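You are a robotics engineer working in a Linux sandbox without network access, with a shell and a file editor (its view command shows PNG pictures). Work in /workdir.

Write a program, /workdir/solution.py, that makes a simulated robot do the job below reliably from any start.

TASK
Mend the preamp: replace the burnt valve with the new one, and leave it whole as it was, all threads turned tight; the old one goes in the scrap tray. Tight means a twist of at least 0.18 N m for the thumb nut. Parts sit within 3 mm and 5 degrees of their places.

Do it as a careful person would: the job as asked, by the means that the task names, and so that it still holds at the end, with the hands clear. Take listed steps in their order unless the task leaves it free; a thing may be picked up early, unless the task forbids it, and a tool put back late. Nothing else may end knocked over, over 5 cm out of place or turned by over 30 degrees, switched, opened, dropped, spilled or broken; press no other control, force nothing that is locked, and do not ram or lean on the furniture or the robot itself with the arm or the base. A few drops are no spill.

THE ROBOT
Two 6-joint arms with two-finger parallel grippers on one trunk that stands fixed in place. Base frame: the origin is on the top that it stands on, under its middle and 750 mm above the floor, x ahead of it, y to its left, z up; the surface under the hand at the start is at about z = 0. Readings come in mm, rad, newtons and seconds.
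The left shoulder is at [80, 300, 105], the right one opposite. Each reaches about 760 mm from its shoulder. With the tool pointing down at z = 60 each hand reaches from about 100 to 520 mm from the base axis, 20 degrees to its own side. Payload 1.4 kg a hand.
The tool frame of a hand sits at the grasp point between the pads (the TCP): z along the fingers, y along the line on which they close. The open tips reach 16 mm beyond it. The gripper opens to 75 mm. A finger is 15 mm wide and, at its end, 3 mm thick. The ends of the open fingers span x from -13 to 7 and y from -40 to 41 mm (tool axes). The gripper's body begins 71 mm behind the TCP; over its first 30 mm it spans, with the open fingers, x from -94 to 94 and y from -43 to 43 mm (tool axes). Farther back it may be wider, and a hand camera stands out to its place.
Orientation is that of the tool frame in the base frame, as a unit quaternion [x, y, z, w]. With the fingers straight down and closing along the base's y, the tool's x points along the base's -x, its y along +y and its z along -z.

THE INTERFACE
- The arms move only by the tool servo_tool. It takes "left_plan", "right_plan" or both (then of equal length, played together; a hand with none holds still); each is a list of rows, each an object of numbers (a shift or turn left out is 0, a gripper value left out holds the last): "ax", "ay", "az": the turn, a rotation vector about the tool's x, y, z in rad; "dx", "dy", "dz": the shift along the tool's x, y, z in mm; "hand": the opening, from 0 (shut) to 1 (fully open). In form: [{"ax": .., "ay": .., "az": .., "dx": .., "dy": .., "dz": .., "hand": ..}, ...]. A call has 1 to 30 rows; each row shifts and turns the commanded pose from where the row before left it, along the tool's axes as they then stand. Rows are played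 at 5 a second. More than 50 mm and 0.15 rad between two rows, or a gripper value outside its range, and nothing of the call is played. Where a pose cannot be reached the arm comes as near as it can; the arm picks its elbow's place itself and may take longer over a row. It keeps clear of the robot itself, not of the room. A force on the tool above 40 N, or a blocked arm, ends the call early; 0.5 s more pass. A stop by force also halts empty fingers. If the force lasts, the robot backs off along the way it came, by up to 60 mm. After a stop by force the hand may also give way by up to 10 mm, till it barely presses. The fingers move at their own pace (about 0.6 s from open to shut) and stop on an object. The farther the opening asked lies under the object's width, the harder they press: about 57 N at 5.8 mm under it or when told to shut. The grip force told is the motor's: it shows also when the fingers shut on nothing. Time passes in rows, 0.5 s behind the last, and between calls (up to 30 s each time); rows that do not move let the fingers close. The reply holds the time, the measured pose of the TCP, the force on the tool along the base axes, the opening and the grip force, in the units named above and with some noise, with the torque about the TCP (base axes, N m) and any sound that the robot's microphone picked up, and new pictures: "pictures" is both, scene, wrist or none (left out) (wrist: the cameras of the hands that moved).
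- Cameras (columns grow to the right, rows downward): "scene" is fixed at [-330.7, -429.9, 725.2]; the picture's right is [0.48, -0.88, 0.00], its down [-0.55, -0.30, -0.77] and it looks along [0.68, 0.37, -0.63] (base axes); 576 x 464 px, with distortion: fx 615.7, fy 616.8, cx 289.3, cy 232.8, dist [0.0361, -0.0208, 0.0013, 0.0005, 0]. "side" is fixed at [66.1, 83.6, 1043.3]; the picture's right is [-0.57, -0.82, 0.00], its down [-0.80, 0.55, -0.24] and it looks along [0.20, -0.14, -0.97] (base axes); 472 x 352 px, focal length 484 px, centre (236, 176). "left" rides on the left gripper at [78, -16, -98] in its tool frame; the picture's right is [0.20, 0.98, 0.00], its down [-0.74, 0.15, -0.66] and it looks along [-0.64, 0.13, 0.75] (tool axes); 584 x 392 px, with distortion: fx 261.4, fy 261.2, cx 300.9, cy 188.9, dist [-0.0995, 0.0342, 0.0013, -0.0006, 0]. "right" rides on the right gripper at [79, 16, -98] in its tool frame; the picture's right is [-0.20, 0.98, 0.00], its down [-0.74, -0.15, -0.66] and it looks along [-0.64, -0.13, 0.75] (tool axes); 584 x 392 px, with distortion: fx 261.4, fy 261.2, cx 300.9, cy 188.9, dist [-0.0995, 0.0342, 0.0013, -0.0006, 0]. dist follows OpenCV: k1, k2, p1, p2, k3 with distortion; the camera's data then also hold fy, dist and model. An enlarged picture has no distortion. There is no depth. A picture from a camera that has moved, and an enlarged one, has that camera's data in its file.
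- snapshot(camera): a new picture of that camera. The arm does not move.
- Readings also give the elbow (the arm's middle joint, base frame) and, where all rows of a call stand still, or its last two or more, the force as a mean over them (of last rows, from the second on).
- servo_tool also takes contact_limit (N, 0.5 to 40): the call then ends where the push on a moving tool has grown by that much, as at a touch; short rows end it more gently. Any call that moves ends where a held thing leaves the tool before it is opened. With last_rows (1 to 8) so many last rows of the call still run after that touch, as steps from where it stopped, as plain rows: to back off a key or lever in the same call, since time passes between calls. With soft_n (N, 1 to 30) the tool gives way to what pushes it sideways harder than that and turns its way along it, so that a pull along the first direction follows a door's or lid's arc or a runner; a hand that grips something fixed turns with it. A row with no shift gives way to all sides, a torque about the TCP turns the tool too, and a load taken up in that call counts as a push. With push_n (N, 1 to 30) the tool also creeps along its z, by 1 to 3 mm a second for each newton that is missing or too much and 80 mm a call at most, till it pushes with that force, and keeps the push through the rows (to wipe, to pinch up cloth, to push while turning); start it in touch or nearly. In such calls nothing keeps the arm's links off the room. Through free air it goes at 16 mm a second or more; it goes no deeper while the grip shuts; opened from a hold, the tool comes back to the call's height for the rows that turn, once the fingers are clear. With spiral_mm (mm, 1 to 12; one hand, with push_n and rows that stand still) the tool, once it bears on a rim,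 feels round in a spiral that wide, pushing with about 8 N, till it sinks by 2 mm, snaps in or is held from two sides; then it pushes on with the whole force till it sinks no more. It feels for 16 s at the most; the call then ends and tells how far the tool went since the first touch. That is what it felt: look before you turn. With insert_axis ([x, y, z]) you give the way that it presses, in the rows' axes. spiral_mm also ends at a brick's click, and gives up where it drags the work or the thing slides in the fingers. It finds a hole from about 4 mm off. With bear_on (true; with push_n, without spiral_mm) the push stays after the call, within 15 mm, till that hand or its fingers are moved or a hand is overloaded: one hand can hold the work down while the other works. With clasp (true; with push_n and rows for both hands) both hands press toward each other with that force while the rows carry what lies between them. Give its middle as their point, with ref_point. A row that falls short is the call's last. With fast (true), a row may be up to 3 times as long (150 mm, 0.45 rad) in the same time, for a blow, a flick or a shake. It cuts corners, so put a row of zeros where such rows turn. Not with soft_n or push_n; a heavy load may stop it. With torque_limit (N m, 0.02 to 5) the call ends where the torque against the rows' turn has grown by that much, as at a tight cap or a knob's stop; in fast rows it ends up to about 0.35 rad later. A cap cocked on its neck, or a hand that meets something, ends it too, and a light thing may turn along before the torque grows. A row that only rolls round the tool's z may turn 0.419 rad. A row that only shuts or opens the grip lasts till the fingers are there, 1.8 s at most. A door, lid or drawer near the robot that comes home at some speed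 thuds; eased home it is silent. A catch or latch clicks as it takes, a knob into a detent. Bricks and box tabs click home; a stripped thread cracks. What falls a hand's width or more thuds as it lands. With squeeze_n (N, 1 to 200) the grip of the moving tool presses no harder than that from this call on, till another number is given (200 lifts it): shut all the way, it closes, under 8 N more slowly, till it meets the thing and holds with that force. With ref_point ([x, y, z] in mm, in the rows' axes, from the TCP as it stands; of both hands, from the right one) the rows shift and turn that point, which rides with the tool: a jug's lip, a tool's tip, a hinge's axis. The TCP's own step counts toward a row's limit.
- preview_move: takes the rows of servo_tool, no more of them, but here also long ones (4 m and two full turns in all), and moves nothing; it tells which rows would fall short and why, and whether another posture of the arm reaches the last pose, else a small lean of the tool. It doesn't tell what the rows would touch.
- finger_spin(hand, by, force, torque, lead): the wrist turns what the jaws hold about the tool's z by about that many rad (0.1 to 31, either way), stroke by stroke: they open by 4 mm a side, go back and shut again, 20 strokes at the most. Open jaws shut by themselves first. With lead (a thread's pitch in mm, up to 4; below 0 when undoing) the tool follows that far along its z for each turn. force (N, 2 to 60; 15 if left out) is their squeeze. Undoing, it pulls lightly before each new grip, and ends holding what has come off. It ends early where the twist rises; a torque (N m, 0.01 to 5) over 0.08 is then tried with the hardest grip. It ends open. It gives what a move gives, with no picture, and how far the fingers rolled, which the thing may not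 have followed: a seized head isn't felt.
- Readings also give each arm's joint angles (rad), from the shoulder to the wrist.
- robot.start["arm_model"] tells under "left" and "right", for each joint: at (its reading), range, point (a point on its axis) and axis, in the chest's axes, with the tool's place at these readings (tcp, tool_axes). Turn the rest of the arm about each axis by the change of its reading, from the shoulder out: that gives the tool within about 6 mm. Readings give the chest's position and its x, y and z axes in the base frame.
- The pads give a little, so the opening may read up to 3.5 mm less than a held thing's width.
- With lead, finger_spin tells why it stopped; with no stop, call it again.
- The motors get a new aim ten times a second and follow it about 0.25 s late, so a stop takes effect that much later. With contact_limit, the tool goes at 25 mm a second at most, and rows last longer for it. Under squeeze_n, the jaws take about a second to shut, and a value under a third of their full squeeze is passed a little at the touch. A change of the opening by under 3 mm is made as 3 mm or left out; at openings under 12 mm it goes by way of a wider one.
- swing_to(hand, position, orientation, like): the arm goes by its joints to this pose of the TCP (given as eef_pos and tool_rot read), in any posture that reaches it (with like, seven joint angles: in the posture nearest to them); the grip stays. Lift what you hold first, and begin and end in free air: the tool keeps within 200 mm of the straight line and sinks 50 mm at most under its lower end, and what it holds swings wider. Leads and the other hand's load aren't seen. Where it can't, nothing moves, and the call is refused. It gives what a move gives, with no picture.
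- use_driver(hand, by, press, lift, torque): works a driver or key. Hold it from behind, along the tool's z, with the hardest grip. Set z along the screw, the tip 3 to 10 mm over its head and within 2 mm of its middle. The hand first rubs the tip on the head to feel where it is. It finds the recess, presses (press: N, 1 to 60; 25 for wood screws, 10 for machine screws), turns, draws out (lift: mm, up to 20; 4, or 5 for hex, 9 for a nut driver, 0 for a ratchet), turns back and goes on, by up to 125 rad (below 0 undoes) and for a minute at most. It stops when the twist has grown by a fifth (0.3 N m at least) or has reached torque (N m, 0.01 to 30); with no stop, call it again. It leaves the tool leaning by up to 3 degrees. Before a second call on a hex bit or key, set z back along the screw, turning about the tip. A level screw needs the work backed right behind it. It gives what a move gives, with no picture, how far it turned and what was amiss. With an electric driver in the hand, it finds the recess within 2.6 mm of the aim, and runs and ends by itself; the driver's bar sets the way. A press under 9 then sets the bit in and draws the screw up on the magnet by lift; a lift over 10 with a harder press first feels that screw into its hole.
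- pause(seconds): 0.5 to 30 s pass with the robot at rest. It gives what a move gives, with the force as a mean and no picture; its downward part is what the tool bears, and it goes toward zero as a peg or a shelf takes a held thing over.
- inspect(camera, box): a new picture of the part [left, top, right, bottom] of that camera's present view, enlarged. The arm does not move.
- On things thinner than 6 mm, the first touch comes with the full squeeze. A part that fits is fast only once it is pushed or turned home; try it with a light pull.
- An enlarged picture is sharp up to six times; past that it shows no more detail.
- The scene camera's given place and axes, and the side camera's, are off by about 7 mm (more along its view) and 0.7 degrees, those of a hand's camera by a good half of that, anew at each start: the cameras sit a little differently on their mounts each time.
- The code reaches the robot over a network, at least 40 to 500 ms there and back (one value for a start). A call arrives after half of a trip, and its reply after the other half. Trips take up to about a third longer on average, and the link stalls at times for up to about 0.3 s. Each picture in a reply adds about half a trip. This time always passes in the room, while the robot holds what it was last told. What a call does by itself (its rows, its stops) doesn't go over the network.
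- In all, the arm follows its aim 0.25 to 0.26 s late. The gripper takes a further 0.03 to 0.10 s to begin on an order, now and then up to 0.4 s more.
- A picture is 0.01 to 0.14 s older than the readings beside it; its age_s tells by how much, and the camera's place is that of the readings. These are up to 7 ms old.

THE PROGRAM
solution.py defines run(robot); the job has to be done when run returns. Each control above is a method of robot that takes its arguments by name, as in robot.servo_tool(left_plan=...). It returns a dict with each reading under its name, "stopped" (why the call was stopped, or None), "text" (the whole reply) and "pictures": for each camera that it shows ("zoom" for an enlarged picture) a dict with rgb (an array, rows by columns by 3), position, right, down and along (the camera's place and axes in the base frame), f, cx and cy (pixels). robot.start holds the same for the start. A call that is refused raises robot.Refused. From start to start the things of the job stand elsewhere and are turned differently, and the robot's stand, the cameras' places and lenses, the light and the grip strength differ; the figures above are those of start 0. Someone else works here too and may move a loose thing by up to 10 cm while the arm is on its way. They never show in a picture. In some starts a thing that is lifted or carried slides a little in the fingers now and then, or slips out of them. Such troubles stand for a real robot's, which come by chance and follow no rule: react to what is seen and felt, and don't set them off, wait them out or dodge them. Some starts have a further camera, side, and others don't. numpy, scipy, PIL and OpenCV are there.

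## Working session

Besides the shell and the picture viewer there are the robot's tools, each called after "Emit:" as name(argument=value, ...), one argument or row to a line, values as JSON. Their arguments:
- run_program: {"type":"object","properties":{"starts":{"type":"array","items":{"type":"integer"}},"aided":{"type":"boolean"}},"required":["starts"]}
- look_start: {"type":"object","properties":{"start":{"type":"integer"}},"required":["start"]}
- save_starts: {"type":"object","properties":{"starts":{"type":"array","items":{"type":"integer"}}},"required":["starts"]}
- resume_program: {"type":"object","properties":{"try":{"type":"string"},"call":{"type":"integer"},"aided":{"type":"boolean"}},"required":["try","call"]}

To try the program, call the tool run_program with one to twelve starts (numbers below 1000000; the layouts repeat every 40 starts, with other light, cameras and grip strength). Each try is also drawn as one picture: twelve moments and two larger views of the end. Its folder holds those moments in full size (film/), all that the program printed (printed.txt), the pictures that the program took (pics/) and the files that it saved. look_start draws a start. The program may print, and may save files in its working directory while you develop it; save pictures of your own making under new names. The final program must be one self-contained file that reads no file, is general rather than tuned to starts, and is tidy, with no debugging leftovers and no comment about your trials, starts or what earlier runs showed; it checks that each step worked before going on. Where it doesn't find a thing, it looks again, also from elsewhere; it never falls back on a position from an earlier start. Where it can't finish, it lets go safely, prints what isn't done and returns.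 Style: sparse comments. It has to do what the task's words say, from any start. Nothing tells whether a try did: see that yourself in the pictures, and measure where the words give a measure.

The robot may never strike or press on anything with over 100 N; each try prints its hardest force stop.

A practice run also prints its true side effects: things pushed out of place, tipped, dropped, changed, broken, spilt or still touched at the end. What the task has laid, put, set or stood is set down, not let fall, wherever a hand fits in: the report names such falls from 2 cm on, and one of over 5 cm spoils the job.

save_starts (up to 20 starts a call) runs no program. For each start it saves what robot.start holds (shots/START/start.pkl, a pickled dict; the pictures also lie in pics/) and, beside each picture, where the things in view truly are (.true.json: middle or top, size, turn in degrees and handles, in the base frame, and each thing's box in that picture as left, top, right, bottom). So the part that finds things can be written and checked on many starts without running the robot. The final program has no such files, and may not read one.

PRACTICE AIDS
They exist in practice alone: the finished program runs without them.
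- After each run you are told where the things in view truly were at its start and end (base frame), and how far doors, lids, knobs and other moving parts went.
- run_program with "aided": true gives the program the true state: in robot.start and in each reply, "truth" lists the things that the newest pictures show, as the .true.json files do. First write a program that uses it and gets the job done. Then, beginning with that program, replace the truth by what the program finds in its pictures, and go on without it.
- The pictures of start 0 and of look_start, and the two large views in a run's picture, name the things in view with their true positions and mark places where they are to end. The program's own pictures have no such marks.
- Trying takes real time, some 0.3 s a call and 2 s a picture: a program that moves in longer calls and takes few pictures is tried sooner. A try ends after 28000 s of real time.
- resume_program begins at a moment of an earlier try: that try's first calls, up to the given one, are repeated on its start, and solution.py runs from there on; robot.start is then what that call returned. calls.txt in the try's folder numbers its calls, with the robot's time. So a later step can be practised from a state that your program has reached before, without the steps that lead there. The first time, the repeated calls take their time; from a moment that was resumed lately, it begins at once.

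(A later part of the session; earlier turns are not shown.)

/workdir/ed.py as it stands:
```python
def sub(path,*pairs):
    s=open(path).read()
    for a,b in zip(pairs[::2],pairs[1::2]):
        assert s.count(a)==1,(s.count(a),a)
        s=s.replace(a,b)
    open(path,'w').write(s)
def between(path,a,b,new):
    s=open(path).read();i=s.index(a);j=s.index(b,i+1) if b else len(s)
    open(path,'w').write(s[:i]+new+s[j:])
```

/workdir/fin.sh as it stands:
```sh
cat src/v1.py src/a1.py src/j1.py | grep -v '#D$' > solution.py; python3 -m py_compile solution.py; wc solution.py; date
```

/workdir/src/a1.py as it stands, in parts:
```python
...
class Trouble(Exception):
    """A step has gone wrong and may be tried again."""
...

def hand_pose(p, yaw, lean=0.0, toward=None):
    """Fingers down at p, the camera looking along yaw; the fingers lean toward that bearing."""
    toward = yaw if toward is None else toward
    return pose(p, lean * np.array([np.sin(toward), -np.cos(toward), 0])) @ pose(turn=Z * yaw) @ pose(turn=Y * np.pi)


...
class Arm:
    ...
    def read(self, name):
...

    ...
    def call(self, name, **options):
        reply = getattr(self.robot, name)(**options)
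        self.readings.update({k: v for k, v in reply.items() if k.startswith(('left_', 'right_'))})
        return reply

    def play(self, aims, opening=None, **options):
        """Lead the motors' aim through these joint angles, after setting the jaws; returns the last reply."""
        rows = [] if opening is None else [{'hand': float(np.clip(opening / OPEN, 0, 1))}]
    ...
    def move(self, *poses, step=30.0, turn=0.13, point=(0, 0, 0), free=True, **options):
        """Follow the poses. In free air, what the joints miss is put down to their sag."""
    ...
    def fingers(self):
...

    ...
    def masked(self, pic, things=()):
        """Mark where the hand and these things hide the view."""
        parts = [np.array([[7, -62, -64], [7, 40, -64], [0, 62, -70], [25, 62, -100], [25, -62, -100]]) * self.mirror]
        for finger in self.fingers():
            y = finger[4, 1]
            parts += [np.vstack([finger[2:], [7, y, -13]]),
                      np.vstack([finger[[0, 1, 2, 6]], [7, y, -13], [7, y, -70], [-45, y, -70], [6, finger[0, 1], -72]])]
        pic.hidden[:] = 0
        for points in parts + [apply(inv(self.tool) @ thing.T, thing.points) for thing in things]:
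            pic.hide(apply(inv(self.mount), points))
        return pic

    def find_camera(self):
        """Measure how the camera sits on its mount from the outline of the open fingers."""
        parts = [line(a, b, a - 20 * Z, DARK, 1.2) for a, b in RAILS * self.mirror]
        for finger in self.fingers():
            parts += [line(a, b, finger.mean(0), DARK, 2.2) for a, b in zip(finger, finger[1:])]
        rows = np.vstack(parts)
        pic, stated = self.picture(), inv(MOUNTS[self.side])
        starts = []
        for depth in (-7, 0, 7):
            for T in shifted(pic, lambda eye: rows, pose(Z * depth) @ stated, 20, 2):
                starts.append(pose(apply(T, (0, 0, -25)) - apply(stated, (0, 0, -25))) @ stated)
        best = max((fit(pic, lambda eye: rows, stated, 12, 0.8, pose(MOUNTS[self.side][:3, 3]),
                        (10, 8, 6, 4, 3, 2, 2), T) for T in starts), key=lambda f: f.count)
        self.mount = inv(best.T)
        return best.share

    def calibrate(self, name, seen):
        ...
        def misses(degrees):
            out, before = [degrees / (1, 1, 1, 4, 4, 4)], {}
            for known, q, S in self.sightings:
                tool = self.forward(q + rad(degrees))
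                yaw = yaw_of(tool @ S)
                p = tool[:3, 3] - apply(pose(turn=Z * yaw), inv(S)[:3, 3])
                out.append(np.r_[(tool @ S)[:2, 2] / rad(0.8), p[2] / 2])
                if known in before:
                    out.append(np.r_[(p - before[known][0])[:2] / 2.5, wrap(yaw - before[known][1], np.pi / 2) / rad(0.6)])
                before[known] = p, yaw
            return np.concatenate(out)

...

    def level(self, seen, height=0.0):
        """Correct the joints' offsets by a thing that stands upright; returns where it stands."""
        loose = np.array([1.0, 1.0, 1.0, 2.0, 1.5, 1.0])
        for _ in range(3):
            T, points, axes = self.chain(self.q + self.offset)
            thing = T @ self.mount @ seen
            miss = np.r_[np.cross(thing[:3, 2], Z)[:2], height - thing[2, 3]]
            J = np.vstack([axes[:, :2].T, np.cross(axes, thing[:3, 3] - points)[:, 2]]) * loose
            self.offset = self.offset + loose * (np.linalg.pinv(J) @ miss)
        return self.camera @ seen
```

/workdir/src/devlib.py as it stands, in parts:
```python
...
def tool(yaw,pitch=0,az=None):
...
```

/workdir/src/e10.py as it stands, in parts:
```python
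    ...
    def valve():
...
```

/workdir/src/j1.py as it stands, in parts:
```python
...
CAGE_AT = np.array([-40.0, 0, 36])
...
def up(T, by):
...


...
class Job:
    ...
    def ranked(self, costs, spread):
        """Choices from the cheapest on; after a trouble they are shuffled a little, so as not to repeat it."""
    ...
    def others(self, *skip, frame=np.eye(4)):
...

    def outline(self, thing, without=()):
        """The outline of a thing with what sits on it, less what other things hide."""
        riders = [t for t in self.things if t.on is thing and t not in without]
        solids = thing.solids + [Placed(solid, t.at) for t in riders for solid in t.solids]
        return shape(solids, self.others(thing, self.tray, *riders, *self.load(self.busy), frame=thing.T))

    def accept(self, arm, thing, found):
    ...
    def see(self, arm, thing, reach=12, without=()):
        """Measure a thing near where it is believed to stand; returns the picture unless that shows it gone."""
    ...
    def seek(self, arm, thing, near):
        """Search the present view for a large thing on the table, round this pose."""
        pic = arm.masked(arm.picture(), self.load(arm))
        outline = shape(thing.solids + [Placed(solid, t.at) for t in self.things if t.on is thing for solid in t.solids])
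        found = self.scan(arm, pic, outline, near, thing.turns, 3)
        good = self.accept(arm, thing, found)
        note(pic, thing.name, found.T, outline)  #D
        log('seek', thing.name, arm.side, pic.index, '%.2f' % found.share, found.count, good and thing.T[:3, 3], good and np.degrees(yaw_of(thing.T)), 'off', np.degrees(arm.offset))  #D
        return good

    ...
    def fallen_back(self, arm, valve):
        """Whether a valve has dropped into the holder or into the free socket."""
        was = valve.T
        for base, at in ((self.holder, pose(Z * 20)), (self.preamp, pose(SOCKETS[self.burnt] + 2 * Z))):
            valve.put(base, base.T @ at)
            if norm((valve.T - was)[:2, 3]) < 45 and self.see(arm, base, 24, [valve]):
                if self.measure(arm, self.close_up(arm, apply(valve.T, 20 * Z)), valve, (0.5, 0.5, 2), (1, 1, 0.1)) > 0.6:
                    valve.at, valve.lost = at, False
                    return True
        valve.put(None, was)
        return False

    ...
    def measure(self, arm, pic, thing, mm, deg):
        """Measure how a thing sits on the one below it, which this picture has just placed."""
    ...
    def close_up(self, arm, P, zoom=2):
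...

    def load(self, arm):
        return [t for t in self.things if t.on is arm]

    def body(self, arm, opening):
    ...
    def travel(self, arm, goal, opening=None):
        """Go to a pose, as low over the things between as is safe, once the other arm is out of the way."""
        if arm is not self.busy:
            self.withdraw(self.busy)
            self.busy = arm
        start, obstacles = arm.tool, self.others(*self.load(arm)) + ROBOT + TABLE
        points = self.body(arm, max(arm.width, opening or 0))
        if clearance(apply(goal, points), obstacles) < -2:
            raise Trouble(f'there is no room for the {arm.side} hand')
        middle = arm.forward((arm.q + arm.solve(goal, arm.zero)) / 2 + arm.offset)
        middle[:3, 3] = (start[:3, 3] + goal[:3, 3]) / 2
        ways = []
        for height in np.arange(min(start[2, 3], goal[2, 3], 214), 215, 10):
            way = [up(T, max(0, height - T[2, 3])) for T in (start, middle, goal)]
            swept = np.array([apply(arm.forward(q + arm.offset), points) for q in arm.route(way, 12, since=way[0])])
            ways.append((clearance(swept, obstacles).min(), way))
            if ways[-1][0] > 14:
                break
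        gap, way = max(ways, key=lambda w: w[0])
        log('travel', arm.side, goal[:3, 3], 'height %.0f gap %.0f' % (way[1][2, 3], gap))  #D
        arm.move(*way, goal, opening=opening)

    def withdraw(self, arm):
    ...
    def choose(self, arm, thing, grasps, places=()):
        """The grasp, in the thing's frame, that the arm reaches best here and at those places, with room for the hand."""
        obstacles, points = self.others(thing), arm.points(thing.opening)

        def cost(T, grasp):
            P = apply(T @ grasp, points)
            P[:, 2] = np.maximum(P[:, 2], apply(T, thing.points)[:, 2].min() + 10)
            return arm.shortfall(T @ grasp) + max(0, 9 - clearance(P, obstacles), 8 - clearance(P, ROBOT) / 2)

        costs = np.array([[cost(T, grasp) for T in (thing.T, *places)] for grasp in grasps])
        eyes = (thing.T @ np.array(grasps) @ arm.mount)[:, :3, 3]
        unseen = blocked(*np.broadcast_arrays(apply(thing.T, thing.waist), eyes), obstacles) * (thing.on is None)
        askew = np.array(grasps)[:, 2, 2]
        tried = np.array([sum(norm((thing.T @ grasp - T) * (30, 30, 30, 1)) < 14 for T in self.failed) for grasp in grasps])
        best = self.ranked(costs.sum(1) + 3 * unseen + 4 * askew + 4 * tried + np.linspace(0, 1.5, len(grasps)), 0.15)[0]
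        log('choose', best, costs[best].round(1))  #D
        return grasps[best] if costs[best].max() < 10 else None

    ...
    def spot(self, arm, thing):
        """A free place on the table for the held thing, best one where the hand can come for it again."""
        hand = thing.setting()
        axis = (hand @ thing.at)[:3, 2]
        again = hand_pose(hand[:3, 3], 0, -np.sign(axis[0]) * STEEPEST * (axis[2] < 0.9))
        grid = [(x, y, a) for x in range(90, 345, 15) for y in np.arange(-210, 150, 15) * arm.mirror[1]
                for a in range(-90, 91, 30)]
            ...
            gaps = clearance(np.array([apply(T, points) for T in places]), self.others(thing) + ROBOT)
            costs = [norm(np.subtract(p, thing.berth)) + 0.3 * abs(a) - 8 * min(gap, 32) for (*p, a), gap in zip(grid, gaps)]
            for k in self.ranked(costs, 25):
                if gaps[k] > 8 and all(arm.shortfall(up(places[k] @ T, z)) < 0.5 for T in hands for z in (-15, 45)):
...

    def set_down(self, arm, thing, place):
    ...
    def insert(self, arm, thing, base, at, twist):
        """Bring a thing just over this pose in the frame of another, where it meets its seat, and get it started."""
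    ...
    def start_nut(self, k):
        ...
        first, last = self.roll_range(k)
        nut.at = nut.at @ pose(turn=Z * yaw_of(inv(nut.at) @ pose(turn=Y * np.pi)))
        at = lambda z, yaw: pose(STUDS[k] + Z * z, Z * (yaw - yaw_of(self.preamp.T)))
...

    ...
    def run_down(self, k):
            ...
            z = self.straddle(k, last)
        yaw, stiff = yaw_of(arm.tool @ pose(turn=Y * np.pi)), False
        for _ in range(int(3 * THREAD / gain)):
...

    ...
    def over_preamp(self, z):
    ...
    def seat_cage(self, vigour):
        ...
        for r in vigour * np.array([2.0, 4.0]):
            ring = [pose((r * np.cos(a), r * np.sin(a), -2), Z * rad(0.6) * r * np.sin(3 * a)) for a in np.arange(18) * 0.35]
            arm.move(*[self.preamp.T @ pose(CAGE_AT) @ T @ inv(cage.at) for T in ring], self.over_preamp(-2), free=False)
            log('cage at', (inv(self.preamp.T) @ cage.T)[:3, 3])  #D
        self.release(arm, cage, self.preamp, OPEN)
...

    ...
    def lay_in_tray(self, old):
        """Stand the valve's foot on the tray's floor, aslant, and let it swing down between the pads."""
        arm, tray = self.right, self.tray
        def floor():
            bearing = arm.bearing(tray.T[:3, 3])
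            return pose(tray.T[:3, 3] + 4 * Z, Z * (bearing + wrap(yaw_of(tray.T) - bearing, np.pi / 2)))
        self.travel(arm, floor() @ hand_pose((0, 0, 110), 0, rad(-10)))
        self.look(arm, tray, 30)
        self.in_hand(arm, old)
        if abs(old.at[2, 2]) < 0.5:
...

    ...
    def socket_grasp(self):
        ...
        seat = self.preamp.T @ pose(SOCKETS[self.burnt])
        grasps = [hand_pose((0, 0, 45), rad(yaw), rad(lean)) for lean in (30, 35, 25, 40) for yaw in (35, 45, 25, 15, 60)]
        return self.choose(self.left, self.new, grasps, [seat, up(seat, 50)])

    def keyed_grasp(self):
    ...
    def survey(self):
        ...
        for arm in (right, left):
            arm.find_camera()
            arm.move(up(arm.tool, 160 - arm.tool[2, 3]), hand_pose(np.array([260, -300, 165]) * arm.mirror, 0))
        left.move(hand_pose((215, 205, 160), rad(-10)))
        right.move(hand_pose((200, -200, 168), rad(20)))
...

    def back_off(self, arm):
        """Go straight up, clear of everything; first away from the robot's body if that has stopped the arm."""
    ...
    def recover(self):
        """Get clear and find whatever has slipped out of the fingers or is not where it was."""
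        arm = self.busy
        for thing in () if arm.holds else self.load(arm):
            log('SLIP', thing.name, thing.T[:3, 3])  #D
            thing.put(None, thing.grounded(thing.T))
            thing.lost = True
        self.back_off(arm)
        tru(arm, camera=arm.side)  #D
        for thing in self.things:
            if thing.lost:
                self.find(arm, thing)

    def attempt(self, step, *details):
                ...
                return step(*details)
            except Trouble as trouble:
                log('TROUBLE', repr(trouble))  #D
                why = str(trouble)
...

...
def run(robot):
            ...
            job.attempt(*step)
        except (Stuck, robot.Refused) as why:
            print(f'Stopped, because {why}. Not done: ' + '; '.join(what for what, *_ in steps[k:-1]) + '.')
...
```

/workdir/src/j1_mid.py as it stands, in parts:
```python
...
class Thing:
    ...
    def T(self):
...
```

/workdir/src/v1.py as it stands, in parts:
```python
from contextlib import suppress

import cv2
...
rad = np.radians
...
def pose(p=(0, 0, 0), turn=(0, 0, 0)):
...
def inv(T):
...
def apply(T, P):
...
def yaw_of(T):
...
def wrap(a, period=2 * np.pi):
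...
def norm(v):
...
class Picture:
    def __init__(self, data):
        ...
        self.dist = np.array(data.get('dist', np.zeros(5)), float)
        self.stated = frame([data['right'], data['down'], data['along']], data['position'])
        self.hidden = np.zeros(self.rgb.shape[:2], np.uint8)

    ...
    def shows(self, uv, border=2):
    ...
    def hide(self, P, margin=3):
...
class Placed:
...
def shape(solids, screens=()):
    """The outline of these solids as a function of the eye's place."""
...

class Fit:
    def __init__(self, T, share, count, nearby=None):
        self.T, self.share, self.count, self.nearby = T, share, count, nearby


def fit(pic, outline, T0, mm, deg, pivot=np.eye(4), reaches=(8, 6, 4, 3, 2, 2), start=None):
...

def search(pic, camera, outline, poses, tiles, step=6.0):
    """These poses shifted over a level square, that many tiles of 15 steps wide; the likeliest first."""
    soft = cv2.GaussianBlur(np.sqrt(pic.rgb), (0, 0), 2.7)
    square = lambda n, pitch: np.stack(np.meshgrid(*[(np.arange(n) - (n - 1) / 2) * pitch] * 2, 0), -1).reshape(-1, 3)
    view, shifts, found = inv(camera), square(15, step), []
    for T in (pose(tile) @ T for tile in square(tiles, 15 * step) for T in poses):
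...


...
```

```bash
cd /workdir && cp src/j1.py src/j1_029.py && cp src/a1.py src/a1_029.py && cp src/v1.py src/v1_029.py && cat > edit14.py <<'E'
from ed import *
J='src/j1.py';A='src/a1.py';V='src/v1.py'
sub(V,"from contextlib import suppress\n",'''"""Mend the preamp: nuts off, cage off, burnt valve to the tray, new valve in, cage on, nuts tight.

Things are located by fitting their outlines to the hand cameras' pictures. Poses are 4 x 4 matrices in mm.
"""
from contextlib import suppress
''')
sub(V,"data['along']], data['position'])\n","data['along']], data['position'])  #D\n")
sub(V,'''class Fit:
    def __init__(self, T, share, count, nearby=None):
''','''class Fit:
    """A pose, with the number of outline points that lie on edges and their share of those in view."""

    def __init__(self, T, share, count, nearby=None):
''')
sub(V,'''def search(pic, camera''','''def square(n, pitch):
    side = (np.arange(n) - (n - 1) / 2) * pitch
    return np.stack(np.meshgrid(side, side, 0), -1).reshape(-1, 3)


def search(pic, camera''')
sub(V,"    square = lambda n, pitch: np.stack(np.meshgrid(*[(np.arange(n) - (n - 1) / 2) * pitch] * 2, 0), -1).reshape(-1, 3)\n","")

sub(A,'''def hand_pose(p, yaw, lean=0.0, toward=None):
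    """Fingers down at p, the camera looking along yaw; the fingers lean toward that bearing."""
    toward = yaw if toward is None else toward
    return pose(p, lean * np.array([np.sin(toward), -np.cos(toward), 0])) @ pose(turn=Z * yaw) @ pose(turn=Y * np.pi)
''','''def hand_pose(p, yaw, lean=0.0):
    """Fingers down at p, the camera looking along yaw; the fingers lean toward that bearing."""
    return pose(p, Z * yaw) @ pose(turn=-Y * lean) @ pose(turn=Y * np.pi)


def hand_yaw(T):
    return yaw_of(T @ pose(turn=Y * np.pi))
''')
sub(A,'''            parts += [np.vstack([finger[2:], [7, y, -13]]),
                      np.vstack([finger[[0, 1, 2, 6]], [7, y, -13], [7, y, -70], [-45, y, -70], [6, finger[0, 1], -72]])]
''','''            root = [[7, y, -13], [7, y, -70], [-45, y, -70], [6, finger[0, 1], -72]]
            parts += [np.vstack([finger[2:], root[:1]]), np.vstack([finger[[0, 1, 2, 6]], root])]
''')
sub(A,'''"""Measure how the camera sits on its mount from the outline of the open fingers."""''','''"""Measure how the camera sits on its mount from the outline of the open fingers, if that shows."""''')
sub(A,'''        self.mount = inv(best.T)
        return best.share
''','''        if best.share > 0.7:
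            self.mount = inv(best.T)
        return best.share > 0.7
''')
sub(A,'''                    out.append(np.r_[(p - before[known][0])[:2] / 2.5, wrap(yaw - before[known][1], np.pi / 2) / rad(0.6)])
''','''                    was, turned = before[known]
                    out.append(np.r_[(p - was)[:2] / 2.5, wrap(yaw - turned, np.pi / 2) / rad(0.6)])
''')
sub(A,"def level(self, seen, height=0.0):","def level(self, seen):")
sub(A,"height - thing[2, 3]]","-thing[2, 3]]")
sub(A,"Correct the joints' offsets by a thing that stands upright;","Correct the joints' offsets by a thing that stands upright on the table;")

sub(J,'''    def outline(self, thing, without=()):
        """The outline of a thing with what sits on it, less what other things hide."""
        riders = [t for t in self.things if t.on is thing and t not in without]
        solids = thing.solids + [Placed(solid, t.at) for t in riders for solid in t.solids]
        return shape(solids, self.others(thing, self.tray, *riders, *self.load(self.busy), frame=thing.T))
''','''    def outline(self, thing, without=(), screened=True):
        """The outline of a thing with what sits on it, less what other things hide."""
        riders = [t for t in self.load(thing) if t not in without]
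        solids = thing.solids + [Placed(solid, t.at) for t in riders for solid in t.solids]
        screens = self.others(thing, self.tray, *riders, *self.load(self.busy), frame=thing.T)
        return shape(solids, screens if screened else ())
''')
sub(J,'''        outline = shape(thing.solids + [Placed(solid, t.at) for t in self.things if t.on is thing for solid in t.solids])
''','''        outline = self.outline(thing, screened=False)
''')
sub(J,'''    def load(self, arm):
        return [t for t in self.things if t.on is arm]
''','''    def load(self, bearer):
        return [t for t in self.things if t.on is bearer]
''')
sub(J,'''            if norm((valve.T - was)[:2, 3]) < 45 and self.see(arm, base, 24, [valve]):
                if self.measure(arm, self.close_up(arm, apply(valve.T, 20 * Z)), valve, (0.5, 0.5, 2), (1, 1, 0.1)) > 0.6:
''','''            if norm((valve.T - was)[:2, 3]) < 45 and self.see(arm, base, 24, [valve]):
                pic = self.close_up(arm, apply(valve.T, 20 * Z))
                if self.measure(arm, pic, valve, (0.5, 0.5, 2), (1, 1, 0.1)) > 0.6:
''')
sub(J,'''"""The grasp, in the thing's frame, that the arm reaches best here and at those places, with room for the hand."""''',
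 '''"""The grasp, in the thing's frame, with the best reach and room here and at those places, or None."""''')
sub(J,'''        eyes = (thing.T @ np.array(grasps) @ arm.mount)[:, :3, 3]
''','''        hands = thing.T @ np.array(grasps)
        eyes = (hands @ arm.mount)[:, :3, 3]
''')
sub(J,'''        tried = np.array([sum(norm((thing.T @ grasp - T) * (30, 30, 30, 1)) < 14 for T in self.failed) for grasp in grasps])
        best = self.ranked(costs.sum(1) + 3 * unseen + 4 * askew + 4 * tried + np.linspace(0, 1.5, len(grasps)), 0.15)[0]
''','''        tried = np.array([sum(norm((hand - T) * (30, 30, 30, 1)) < 14 for T in self.failed) for hand in hands])
        order = np.linspace(0, 1.5, len(grasps))
        best = self.ranked(costs.sum(1) + 3 * unseen + 4 * askew + 4 * tried + order, 0.15)[0]
''')
sub(J,'''            costs = [norm(np.subtract(p, thing.berth)) + 0.3 * abs(a) - 8 * min(gap, 32) for (*p, a), gap in zip(grid, gaps)]
''','''            costs = [norm(np.subtract(p, thing.berth)) + 0.3 * abs(a) for *p, a in grid] - 8 * np.minimum(gaps, 32)
''')
sub(J,'''            ring = [pose((r * np.cos(a), r * np.sin(a), -2), Z * rad(0.6) * r * np.sin(3 * a)) for a in np.arange(18) * 0.35]
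            arm.move(*[self.preamp.T @ pose(CAGE_AT) @ T @ inv(cage.at) for T in ring], self.over_preamp(-2), free=False)
''','''            ring = [pose(CAGE_AT + (r * np.cos(a), r * np.sin(a), -2), Z * rad(0.6) * r * np.sin(3 * a))
                    for a in np.arange(18) * 0.35]
            arm.move(*[self.preamp.T @ T @ inv(cage.at) for T in ring], self.over_preamp(-2), free=False)
''')
sub(J,'''        grasps = [hand_pose((0, 0, 45), rad(yaw), rad(lean)) for lean in (30, 35, 25, 40) for yaw in (35, 45, 25, 15, 60)]
''','''        grasps = [hand_pose((0, 0, 45), rad(yaw), rad(lean))
                  for lean in (30, 35, 25, 40) for yaw in (35, 45, 25, 15, 60)]
''')
sub(J,"        gap, way = max(ways, key=lambda w: w[0])\n","        way = max(ways, key=lambda w: w[0])[1]\n        gap = max(w[0] for w in ways)  #D\n")
s=open(J).read()
s=s.replace("yaw_of(arm.tool @ pose(turn=Y * np.pi))","hand_yaw(arm.tool)").replace("yaw_of(inv(nut.at) @ pose(turn=Y * np.pi))","hand_yaw(inv(nut.at))")
open(J,'w').write(s)
sub(J,'''            arm.find_camera()
            arm.move(up(arm.tool, 160 - arm.tool[2, 3]), hand_pose(np.array([260, -300, 165]) * arm.mirror, 0))
''','''            found = arm.find_camera()
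            arm.move(up(arm.tool, 160 - arm.tool[2, 3]), hand_pose(np.array([260, -300, 165]) * arm.mirror, 0))
            if not (found or arm.find_camera()):
                raise Trouble(f'the {arm.side} camera does not show the fingers')
''')
sub(J,'''        arm, tray = self.right, self.tray
        def floor():
            bearing = arm.bearing(tray.T[:3, 3])
            return pose(tray.T[:3, 3] + 4 * Z, Z * (bearing + wrap(yaw_of(tray.T) - bearing, np.pi / 2)))
''','''        arm, tray = self.right, self.tray

        def floor():
            bearing = arm.bearing(tray.T[:3, 3])
            return pose(tray.T[:3, 3] + 4 * Z, Z * (bearing + wrap(yaw_of(tray.T) - bearing, np.pi / 2)))

''')
sub(J,'''        arm = self.busy
        with suppress(Trouble):
            self.back_off(arm)
        with suppress(Trouble):
            for thing in self.load(arm) if arm.holds else ():
                self.set_down(arm, thing, self.spot(arm, thing))
        with suppress(Trouble):
            self.withdraw(arm)
''','''        arm, mishaps = self.busy, suppress(Trouble, self.busy.robot.Refused)
        with mishaps:
            self.back_off(arm)
        with mishaps:
            for thing in self.load(arm) if arm.holds else ():
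                self.set_down(arm, thing, self.spot(arm, thing))
        with mishaps:
            self.withdraw(arm)
''')
sub(J,"            except Trouble as trouble:\n","            except (Trouble, np.linalg.LinAlgError, self.busy.robot.Refused) as trouble:\n")
sub(J,"except (Stuck, robot.Refused) as why:","except Stuck as why:")
E
python3 edit14.py; sh mk.sh e7; python3 - <<'E'
import sys;sys.path.insert(0,'/workdir')
from dv import *
old=lambda p,yaw,lean:pose(p, lean * np.array([np.sin(yaw), -np.cos(yaw), 0])) @ pose(turn=Z * yaw) @ pose(turn=Y * np.pi)
r=np.random.default_rng(0)
print(max(np.abs(old(p,a,b)-hand_pose(p,a,b)).max() for p,a,b in [(r.normal(0,100,3),r.uniform(-4,4),r.uniform(-1,1)) for _ in range(100)]))
E
python3 fake.py 28 | tail -11; sh fin.sh; awk 'length>120{print NR": "$0}' solution.py
```

```text
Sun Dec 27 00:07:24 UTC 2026
3.3306690738754696e-16
spot thumb nut [ 105. -120.] 76.03114568233958 gap 24.5794129185137
spot thumb nut [150.  15.] 74.09303667924392 gap 35.54395875073397
choose 0 [0. 0. 0.]
spot cage [195.  75.] 130.23304269371135 gap 32.342120005902636
choose 0 [0. 0.]
choose 2 [0. 0. 0.]
choose 0 [0. 0. 0.]
choose 0 [0.]
choose 0 [0.]
The preamp is mended.
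cpu 33 s, robot 561 s
 1719 10348 82382 solution.py
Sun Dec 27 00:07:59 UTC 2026
```

```bash
cd /workdir && cat > edit15.py <<'E'
from ed import *
J='src/j1.py';A='src/a1.py';V='src/v1.py'
sub(A,'''        reply = getattr(self.robot, name)(**options)
''','''        try:
            reply = getattr(self.robot, name)(**options)
        except self.robot.Refused as why:
            self.aim = self.q
            raise Trouble(f'the robot refuses a call ({why})') from why
''')
sub(J,"            except (Trouble, np.linalg.LinAlgError, self.busy.robot.Refused) as trouble:\n","            except (Trouble, np.linalg.LinAlgError) as trouble:\n")
sub(J,'''        arm, mishaps = self.busy, suppress(Trouble, self.busy.robot.Refused)
''','''        arm = self.busy
''')
s=open(J).read().replace("with mishaps:","with suppress(Trouble):");open(J,'w').write(s)
E
python3 edit15.py; sh mk.sh e7; python3 fake.py 28 | tail -2; sh fin.sh; cp solution.py src/sol_030.py; grep -n "log(\|note(\|tru(\|checkpoint\|open(\|truth" solution.py
```

```text
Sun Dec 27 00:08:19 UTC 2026
The preamp is mended.
cpu 33 s, robot 561 s
 1723 10361 82495 solution.py
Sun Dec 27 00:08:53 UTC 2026
```

Emit:
run_program(
  starts=[204,217,226,231,239,250,263,275,282,298],
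)

```text
start 204: the program ran to its end; ended at 989 s after 474 calls; force stops 0; side effects: none; picture: runs/030_start204/film.png
truly, at the start (base frame, mm): preamp middle [301.0, -189.0, 64.0], turned -107.0 degrees; valve cage middle [312.0, -151.0, 75.0], turned -107.0 degrees; valve middle [320.0, -126.0, 73.0], turned -107.0 degrees; valve middle [310.0, 144.0, 42.0], turned -81.0 degrees; thumb nut middle [330.0, -92.0, 121.0], turned -107.0 degrees; thumb nut middle [295.0, -209.0, 121.0], turned -107.0 degrees; burnt valve middle [305.0, -175.0, 73.0], turned -107.0 degrees; scrap tray inside top [306.0, -422.0, 4.0], turned -90.0 degrees; green plug middle [452.0, 299.0, 7.0], turned -90.0 degrees; red lead middle [334.0, 279.0, 4.0]; green plug middle [452.0, 259.0, 7.0], turned -90.0 degrees; blue lead middle [334.0, 339.0, 4.0]; yellow lead middle [334.0, 399.0, 4.0]; red plug middle [242.0, 299.0, 7.0], turned -90.0 degrees; blue plug middle [242.0, 319.0, 7.0], turned -90.0 degrees; red plug middle [242.0, 259.0, 7.0], turned -90.0 degrees
truly, at the end (base frame, mm): preamp middle [301.0, -189.0, 64.0], turned -107.0 degrees; valve cage middle [313.0, -150.0, 75.0], turned -106.0 degrees; valve middle [319.0, -126.0, 73.0], turned -107.0 degrees; valve middle [305.0, -175.0, 73.0], turned -107.0 degrees; thumb nut middle [329.0, -92.0, 121.0], turned -64.0 degrees; thumb nut middle [295.0, -209.0, 121.0], turned -99.0 degrees; burnt valve middle [311.0, -420.0, 19.0], turned 75.0 degrees; scrap tray inside top [306.0, -422.0, 4.0], turned -90.0 degrees; blue plug middle [242.0, 359.0, 7.0], turned -90.0 degrees; blue plug middle [242.0, 319.0, 7.0], turned -90.0 degrees; yellow plug middle [242.0, 379.0, 7.0], turned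 -90.0 degrees; red plug middle [242.0, 299.0, 7.0], turned -90.0 degrees; blue lead middle [334.0, 339.0, 4.0]; yellow plug middle [242.0, 419.0, 7.0], turned -90.0 degrees; red plug middle [242.0, 259.0, 7.0], turned -90.0 degrees; scrap tray middle [306.0, -422.0, 15.0], turned -90.0 degrees
The preamp is mended.

start 217: the program ran to its end; ended at 1150 s after 505 calls; force stops 0; side effects: none; picture: runs/030_start217/film.png
truly, at the start (base frame, mm): preamp middle [238.0, -171.0, 64.0], turned -108.0 degrees; valve cage middle [251.0, -134.0, 75.0], turned -108.0 degrees; valve middle [259.0, -109.0, 73.0], turned -108.0 degrees; valve middle [316.0, 168.0, 42.0], turned -93.0 degrees; thumb nut middle [270.0, -76.0, 121.0], turned -108.0 degrees; thumb nut middle [231.0, -191.0, 121.0], turned -108.0 degrees; burnt valve middle [242.0, -158.0, 73.0], turned -108.0 degrees; scrap tray inside top [270.0, -405.0, 4.0], turned -83.0 degrees; green plug middle [452.0, 299.0, 7.0], turned -90.0 degrees; green plug middle [452.0, 259.0, 7.0], turned -90.0 degrees; red lead middle [334.0, 279.0, 4.0]; blue lead middle [334.0, 339.0, 4.0]; yellow lead middle [334.0, 399.0, 4.0]; red plug middle [242.0, 299.0, 7.0], turned -90.0 degrees; valve holder middle [316.0, 168.0, 10.0], turned -93.0 degrees; green lead middle [545.0, 279.0, 4.0]
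truly, at the end (base frame, mm): preamp middle [238.0, -171.0, 64.0], turned -108.0 degrees; valve cage middle [251.0, -133.0, 75.0], turned -108.0 degrees; valve middle [259.0, -109.0, 73.0], turned -108.0 degrees; valve middle [242.0, -158.0, 73.0], turned -108.0 degrees; thumb nut middle [270.0, -76.0, 121.0], turned -100.0 degrees; thumb nut middle [231.0, -191.0, 121.0], turned -114.0 degrees; burnt valve middle [273.0, -406.0, 19.0], turned 82.0 degrees; scrap tray inside top [270.0, -405.0, 4.0], turned -83.0 degrees; blue plug middle [242.0, 359.0, 7.0], turned -90.0 degrees; blue plug middle [242.0, 319.0, 7.0], turned -90.0 degrees; yellow plug middle [242.0, 379.0, 7.0], turned -90.0 degrees; red plug middle [242.0, 299.0, 7.0], turned -90.0 degrees; blue lead middle [334.0, 339.0, 4.0]; scrap tray middle [270.0, -405.0, 15.0], turned -83.0 degrees; yellow plug middle [242.0, 419.0, 7.0], turned -90.0 degrees; red plug middle [242.0, 259.0, 7.0], turned -90.0 degrees
The preamp is mended.

start 226: the program ran to its end; ended at 1061 s after 493 calls; force stops 0; side effects: none; picture: runs/030_start226/film.png
truly, at the start (base frame, mm): preamp middle [303.0, -149.0, 64.0], turned -99.0 degrees; valve cage middle [309.0, -109.0, 75.0], turned -99.0 degrees; valve middle [313.0, -84.0, 73.0], turned -99.0 degrees; valve middle [299.0, 186.0, 42.0], turned -88.0 degrees; thumb nut middle [318.0, -49.0, 121.0], turned -99.0 degrees; thumb nut middle [299.0, -170.0, 121.0], turned -99.0 degrees; burnt valve middle [305.0, -135.0, 73.0], turned -99.0 degrees; scrap tray inside top [300.0, -368.0, 4.0], turned -90.0 degrees; green plug middle [452.0, 309.0, 7.0], turned -90.0 degrees; red lead middle [334.0, 329.0, 4.0]; green plug middle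 [452.0, 349.0, 7.0], turned -90.0 degrees; blue lead middle [334.0, 389.0, 4.0]; scrap tray middle [300.0, -368.0, 15.0], turned -90.0 degrees; valve holder middle [299.0, 186.0, 10.0], turned -88.0 degrees; red plug middle [242.0, 309.0, 7.0], turned -90.0 degrees; green lead middle [545.0, 329.0, 4.0]
truly, at the end (base frame, mm): preamp middle [303.0, -149.0, 64.0], turned -99.0 degrees; valve cage middle [310.0, -109.0, 75.0], turned -99.0 degrees; valve middle [313.0, -84.0, 73.0], turned -99.0 degrees; valve middle [305.0, -135.0, 73.0], turned -99.0 degrees; thumb nut middle [318.0, -49.0, 121.0], turned 146.0 degrees; thumb nut middle [299.0, -170.0, 121.0], turned -94.0 degrees; burnt valve middle [303.0, -368.0, 19.0], turned 74.0 degrees; scrap tray inside top [300.0, -368.0, 4.0], turned -90.0 degrees; red plug middle [242.0, 349.0, 7.0], turned -90.0 degrees; scrap tray middle [300.0, -368.0, 15.0], turned -90.0 degrees; blue plug middle [242.0, 369.0, 7.0], turned -90.0 degrees; red plug middle [242.0, 309.0, 7.0], turned -90.0 degrees; blue plug middle [242.0, 409.0, 7.0], turned -90.0 degrees; red lead middle [334.0, 329.0, 4.0]; blue lead middle [334.0, 389.0, 4.0]; yellow plug middle [242.0, 429.0, 7.0], turned -90.0 degrees
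The preamp is mended.

start 231: the program ran to its end; ended at 1124 s after 550 calls; force stops 0; side effects: none; picture: runs/030_start231/film.png
truly, at the start (base frame, mm): preamp middle [259.0, -146.0, 64.0], turned -76.0 degrees; valve cage middle [249.0, -107.0, 75.0], turned -76.0 degrees; valve middle [319.0, 218.0, 42.0], turned -92.0 degrees; thumb nut middle [235.0, -47.0, 121.0], turned -76.0 degrees; thumb nut middle [264.0, -166.0, 121.0], turned -76.0 degrees; scrap tray inside top [280.0, -374.0, 4.0], turned -91.0 degrees; green plug middle [452.0, 309.0, 7.0], turned -90.0 degrees; red lead middle [334.0, 329.0, 4.0]; green plug middle [452.0, 349.0, 7.0], turned -90.0 degrees; valve holder middle [319.0, 218.0, 10.0], turned -92.0 degrees; blue lead middle [334.0, 389.0, 4.0]; scrap tray middle [280.0, -374.0, 15.0], turned -91.0 degrees; red plug middle [242.0, 309.0, 7.0], turned -90.0 degrees; green lead middle [545.0, 329.0, 4.0]; red plug middle [242.0, 349.0, 7.0], turned -90.0 degrees; blue plug middle [242.0, 369.0, 7.0], turned -90.0 degrees
truly, at the end (base frame, mm): preamp middle [259.0, -145.0, 64.0], turned -76.0 degrees; valve cage middle [249.0, -106.0, 75.0], turned -77.0 degrees; valve middle [243.0, -81.0, 73.0], turned -76.0 degrees; valve middle [255.0, -132.0, 73.0], turned -77.0 degrees; thumb nut middle [235.0, -47.0, 121.0], turned 132.0 degrees; thumb nut middle [264.0, -166.0, 121.0], turned -122.0 degrees; burnt valve middle [285.0, -373.0, 19.0], turned 74.0 degrees; scrap tray inside top [280.0, -374.0, 4.0], turned -91.0 degrees; red plug middle [242.0, 349.0, 7.0], turned -90.0 degrees; blue plug middle [242.0, 369.0, 7.0], turned -90.0 degrees; scrap tray middle [280.0, -374.0, 15.0],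 turned -91.0 degrees; red plug middle [242.0, 309.0, 7.0], turned -90.0 degrees; red lead middle [334.0, 329.0, 4.0]; blue plug middle [242.0, 409.0, 7.0], turned -90.0 degrees; blue lead middle [334.0, 389.0, 4.0]; yellow lead middle [334.0, 449.0, 4.0]
The preamp is mended.

start 239: the program ran to its end; ended at 901 s after 461 calls; force stops 0; side effects: none; picture: runs/030_start239/film.png
truly, at the start (base frame, mm): preamp middle [282.0, -161.0, 64.0], turned -90.0 degrees; valve cage middle [282.0, -121.0, 75.0], turned -90.0 degrees; valve middle [282.0, -95.0, 73.0], turned -90.0 degrees; valve middle [315.0, 189.0, 42.0], turned -106.0 degrees; thumb nut middle [281.0, -60.0, 121.0], turned -90.0 degrees; thumb nut middle [282.0, -182.0, 121.0], turned -90.0 degrees; burnt valve middle [282.0, -147.0, 73.0], turned -90.0 degrees; scrap tray inside top [300.0, -368.0, 4.0], turned -90.0 degrees; green plug middle [452.0, 309.0, 7.0], turned -90.0 degrees; red lead middle [334.0, 329.0, 4.0]; green plug middle [452.0, 349.0, 7.0], turned -90.0 degrees; blue lead middle [334.0, 389.0, 4.0]; scrap tray middle [300.0, -368.0, 15.0], turned -90.0 degrees; valve holder middle [315.0, 189.0, 10.0], turned -106.0 degrees; red plug middle [242.0, 309.0, 7.0], turned -90.0 degrees; green lead middle [545.0, 329.0, 4.0]
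truly, at the end (base frame, mm): preamp middle [282.0, -161.0, 64.0], turned -90.0 degrees; valve cage middle [282.0, -122.0, 75.0], turned -90.0 degrees; valve middle [281.0, -95.0, 73.0], turned -90.0 degrees; valve middle [282.0, -147.0, 73.0], turned -89.0 degrees; thumb nut middle [281.0, -60.0, 121.0], turned -87.0 degrees; thumb nut middle [282.0, -182.0, 121.0], turned -29.0 degrees; burnt valve middle [303.0, -370.0, 19.0], turned 83.0 degrees; scrap tray inside top [300.0, -374.0, 4.0], turned -90.0 degrees; red plug middle [242.0, 349.0, 7.0], turned -90.0 degrees; blue plug middle [242.0, 369.0, 7.0], turned -90.0 degrees; red plug middle [242.0, 309.0, 7.0], turned -90.0 degrees; scrap tray middle [300.0, -374.0, 15.0], turned -90.0 degrees; blue plug middle [242.0, 409.0, 7.0], turned -90.0 degrees; red lead middle [334.0, 329.0, 4.0]; blue lead middle [334.0, 389.0, 4.0]; yellow plug middle [242.0, 429.0, 7.0], turned -90.0 degrees
The preamp is mended.

start 250: the program ran to its end; ended at 940 s after 403 calls; force stops 0; side effects: none; picture: runs/030_start250/film.png
truly, at the start (base frame, mm): preamp middle [251.0, -191.0, 64.0], turned -74.0 degrees; valve cage middle [240.0, -152.0, 75.0], turned -74.0 degrees; valve middle [300.0, 160.0, 42.0], turned -102.0 degrees; thumb nut middle [224.0, -94.0, 121.0], turned -74.0 degrees; thumb nut middle [257.0, -211.0, 121.0], turned -74.0 degrees; scrap tray inside top [267.0, -421.0, 4.0], turned -87.0 degrees; green plug middle [452.0, 299.0, 7.0], turned -90.0 degrees; red lead middle [334.0, 279.0, 4.0]; green plug middle [452.0, 259.0, 7.0], turned -90.0 degrees; blue lead middle [334.0, 339.0, 4.0]; yellow lead middle [334.0, 399.0, 4.0]; scrap tray middle [267.0,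 -421.0, 15.0], turned -87.0 degrees; red plug middle [242.0, 299.0, 7.0], turned -90.0 degrees; blue plug middle [242.0, 319.0, 7.0], turned -90.0 degrees; red plug middle [242.0, 259.0, 7.0], turned -90.0 degrees; green lead middle [545.0, 279.0, 4.0]
truly, at the end (base frame, mm): preamp middle [251.0, -191.0, 64.0], turned -74.0 degrees; valve cage middle [241.0, -152.0, 75.0], turned -74.0 degrees; valve middle [233.0, -127.0, 73.0], turned -74.0 degrees; valve middle [247.0, -177.0, 73.0], turned -73.0 degrees; thumb nut middle [145.0, -11.0, 8.0], turned -124.0 degrees; thumb nut middle [81.0, -148.0, 8.0], turned -155.0 degrees; burnt valve middle [270.0, -422.0, 19.0], turned 78.0 degrees; scrap tray inside top [267.0, -421.0, 4.0], turned -87.0 degrees; blue plug middle [242.0, 359.0, 7.0], turned -90.0 degrees; blue plug middle [242.0, 319.0, 7.0], turned -90.0 degrees; yellow plug middle [242.0, 379.0, 7.0], turned -90.0 degrees; red plug middle [242.0, 299.0, 7.0], turned -90.0 degrees; yellow plug middle [242.0, 419.0, 7.0], turned -90.0 degrees; red plug middle [242.0, 259.0, 7.0], turned -90.0 degrees; blue lead middle [334.0, 339.0, 4.0]; scrap tray middle [267.0, -421.0, 15.0], turned -87.0 degrees
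Stopped, because the preamp is not where it was. Not done: tightening the second nut; tightening the first nut.

start 263: the program ran to its end; ended at 1232 s after 566 calls; force stops 0; side effects: none; picture: runs/030_start263/film.png
truly, at the start (base frame, mm): preamp middle [237.0, -142.0, 64.0], turned -94.0 degrees; valve cage middle [240.0, -102.0, 75.0], turned -94.0 degrees; valve middle [241.0, -76.0, 73.0], turned -94.0 degrees; valve middle [280.0, 189.0, 42.0], turned -113.0 degrees; thumb nut middle [244.0, -41.0, 121.0], turned -94.0 degrees; thumb nut middle [236.0, -163.0, 121.0], turned -94.0 degrees; burnt valve middle [238.0, -128.0, 73.0], turned -94.0 degrees; scrap tray inside top [284.0, -363.0, 4.0], turned -82.0 degrees; green plug middle [452.0, 309.0, 7.0], turned -90.0 degrees; red lead middle [334.0, 329.0, 4.0]; green plug middle [452.0, 349.0, 7.0], turned -90.0 degrees; blue lead middle [334.0, 389.0, 4.0]; scrap tray middle [284.0, -363.0, 15.0], turned -82.0 degrees; red plug middle [242.0, 309.0, 7.0], turned -90.0 degrees; valve holder middle [280.0, 189.0, 10.0], turned -113.0 degrees; red plug middle [242.0, 349.0, 7.0], turned -90.0 degrees
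truly, at the end (base frame, mm): preamp middle [237.0, -142.0, 64.0], turned -94.0 degrees; valve cage middle [241.0, -101.0, 75.0], turned -94.0 degrees; valve middle [241.0, -76.0, 73.0], turned -94.0 degrees; valve middle [238.0, -128.0, 73.0], turned -92.0 degrees; thumb nut middle [244.0, -41.0, 121.0], turned -80.0 degrees; thumb nut middle [236.0, -163.0, 121.0], turned 122.0 degrees; burnt valve middle [288.0, -362.0, 19.0], turned -66.0 degrees; scrap tray inside top [284.0, -363.0, 4.0], turned -82.0 degrees; red plug middle [242.0, 349.0, 7.0], turned -90.0 degrees; scrap tray middle [284.0, -363.0, 15.0], turned -82.0 degrees; blue plug middle [242.0, 369.0, 7.0], turned -90.0 degrees; red plug middle [242.0, 309.0, 7.0], turned -90.0 degrees; blue plug middle [242.0, 409.0, 7.0], turned -90.0 degrees; red lead middle [334.0, 329.0, 4.0]; yellow plug middle [242.0, 429.0, 7.0], turned -90.0 degrees; blue lead middle [334.0, 389.0, 4.0]
The preamp is mended.

start 275: the program ran to its end; ended at 1235 s after 608 calls; force stops 0; side effects: none; picture: runs/030_start275/film.png
truly, at the start (base frame, mm): preamp middle [251.0, -148.0, 64.0], turned -86.0 degrees; valve cage middle [248.0, -108.0, 75.0], turned -86.0 degrees; valve middle [246.0, -82.0, 73.0], turned -86.0 degrees; valve middle [307.0, 187.0, 42.0], turned -80.0 degrees; thumb nut middle [243.0, -47.0, 121.0], turned -86.0 degrees; thumb nut middle [252.0, -169.0, 121.0], turned -86.0 degrees; burnt valve middle [250.0, -134.0, 73.0], turned -86.0 degrees; scrap tray inside top [271.0, -365.0, 4.0], turned -85.0 degrees; green plug middle [452.0, 309.0, 7.0], turned -90.0 degrees; red lead middle [334.0, 329.0, 4.0]; green plug middle [452.0, 349.0, 7.0], turned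 -90.0 degrees; blue lead middle [334.0, 389.0, 4.0]; valve holder middle [307.0, 188.0, 10.0], turned -80.0 degrees; scrap tray middle [271.0, -365.0, 15.0], turned -85.0 degrees; red plug middle [242.0, 309.0, 7.0], turned -90.0 degrees; green lead middle [545.0, 329.0, 4.0]
truly, at the end (base frame, mm): preamp middle [251.0, -148.0, 64.0], turned -86.0 degrees; valve cage middle [248.0, -107.0, 75.0], turned -86.0 degrees; valve middle [246.0, -82.0, 73.0], turned -86.0 degrees; valve middle [250.0, -134.0, 73.0], turned -86.0 degrees; thumb nut middle [243.0, -47.0, 121.0], turned 3.0 degrees; thumb nut middle [252.0, -169.0, 121.0], turned -64.0 degrees; burnt valve middle [276.0, -364.0, 19.0], turned 80.0 degrees; scrap tray inside top [271.0, -365.0, 4.0], turned -85.0 degrees; scrap tray middle [271.0, -365.0, 15.0], turned -85.0 degrees; red plug middle [242.0, 349.0, 7.0], turned -90.0 degrees; blue plug middle [242.0, 369.0, 7.0], turned -90.0 degrees; red plug middle [242.0, 309.0, 7.0], turned -90.0 degrees; red lead middle [334.0, 329.0, 4.0]; blue plug middle [242.0, 409.0, 7.0], turned -90.0 degrees; blue lead middle [334.0, 389.0, 4.0]; yellow plug middle [242.0, 429.0, 7.0], turned -90.0 degrees
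The preamp is mended.

start 282: the program ran to its end; ended at 925 s after 448 calls; force stops 0; side effects: none; picture: runs/030_start282/film.png
truly, at the start (base frame, mm): preamp middle [300.0, -144.0, 64.0], turned -96.0 degrees; valve cage middle [304.0, -104.0, 75.0], turned -96.0 degrees; valve middle [307.0, -78.0, 73.0], turned -96.0 degrees; valve middle [272.0, 177.0, 42.0], turned -106.0 degrees; thumb nut middle [311.0, -43.0, 121.0], turned -96.0 degrees; thumb nut middle [297.0, -164.0, 121.0], turned -96.0 degrees; burnt valve middle [301.0, -130.0, 73.0], turned -96.0 degrees; scrap tray inside top [307.0, -373.0, 4.0], turned -93.0 degrees; green plug middle [452.0, 309.0, 7.0], turned -90.0 degrees; red lead middle [334.0, 329.0, 4.0]; green plug middle [452.0, 349.0, 7.0], turned -90.0 degrees; blue lead middle [334.0, 389.0, 4.0]; scrap tray middle [307.0, -373.0, 15.0], turned -93.0 degrees; red plug middle [242.0, 309.0, 7.0], turned -90.0 degrees; green lead middle [545.0, 329.0, 4.0]; red plug middle [242.0, 349.0, 7.0], turned -90.0 degrees
truly, at the end (base frame, mm): preamp middle [300.0, -144.0, 64.0], turned -96.0 degrees; valve cage middle [305.0, -104.0, 75.0], turned -96.0 degrees; valve middle [307.0, -78.0, 73.0], turned -96.0 degrees; valve middle [301.0, -130.0, 73.0], turned -96.0 degrees; thumb nut middle [311.0, -43.0, 121.0], turned -99.0 degrees; thumb nut middle [297.0, -164.0, 121.0], turned 32.0 degrees; burnt valve middle [313.0, -365.0, 19.0], turned 80.0 degrees; scrap tray inside top [307.0, -373.0, 4.0], turned -93.0 degrees; red plug middle [242.0, 349.0, 7.0], turned -90.0 degrees; blue plug middle [242.0, 369.0, 7.0], turned -90.0 degrees; red plug middle [242.0, 309.0, 7.0], turned -90.0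 degrees; scrap tray middle [307.0, -373.0, 15.0], turned -93.0 degrees; red lead middle [334.0, 329.0, 4.0]; white plug middle [242.0, -461.0, 7.0], turned -90.0 degrees; white lead middle [335.0, -481.0, 4.0]; valve holder middle [272.0, 177.0, 10.0], turned -106.0 degrees
The preamp is mended.

start 298: the program ran to its end; ended at 1269 s after 586 calls; force stops 0; side effects: none; picture: runs/030_start298/film.png
truly, at the start (base frame, mm): preamp middle [258.0, -150.0, 64.0], turned -95.0 degrees; valve cage middle [261.0, -110.0, 75.0], turned -95.0 degrees; valve middle [263.0, -85.0, 73.0], turned -95.0 degrees; valve middle [318.0, 233.0, 42.0], turned -96.0 degrees; thumb nut middle [266.0, -50.0, 121.0], turned -95.0 degrees; thumb nut middle [256.0, -171.0, 121.0], turned -95.0 degrees; burnt valve middle [259.0, -136.0, 73.0], turned -95.0 degrees; scrap tray inside top [300.0, -368.0, 4.0], turned -90.0 degrees; green plug middle [452.0, 309.0, 7.0], turned -90.0 degrees; red lead middle [334.0, 329.0, 4.0]; green plug middle [452.0, 349.0, 7.0], turned -90.0 degrees; valve holder middle [318.0, 233.0, 10.0], turned -96.0 degrees; blue lead middle [334.0, 389.0, 4.0]; scrap tray middle [300.0, -368.0, 15.0], turned -90.0 degrees; red plug middle [242.0, 309.0, 7.0], turned -90.0 degrees; green lead middle [545.0, 329.0, 4.0]
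truly, at the end (base frame, mm): preamp middle [258.0, -150.0, 64.0], turned -95.0 degrees; valve cage middle [262.0, -110.0, 75.0], turned -95.0 degrees; valve middle [263.0, -84.0, 73.0], turned -95.0 degrees; valve middle [259.0, -136.0, 73.0], turned -95.0 degrees; thumb nut middle [266.0, -50.0, 121.0], turned 116.0 degrees; thumb nut middle [256.0, -171.0, 121.0], turned 32.0 degrees; burnt valve middle [304.0, -368.0, 19.0], turned 74.0 degrees; scrap tray inside top [300.0, -368.0, 4.0], turned -90.0 degrees; red plug middle [242.0, 349.0, 7.0], turned -90.0 degrees; blue plug middle [242.0, 369.0, 7.0], turned -90.0 degrees; red plug middle [242.0, 309.0, 7.0], turned -90.0 degrees; scrap tray middle [300.0, -368.0, 15.0], turned -90.0 degrees; blue plug middle [242.0, 409.0, 7.0], turned -90.0 degrees; red lead middle [334.0, 329.0, 4.0]; blue lead middle [334.0, 389.0, 4.0]; valve holder middle [318.0, 233.0, 10.0], turned -96.0 degrees
The preamp is mended.
```

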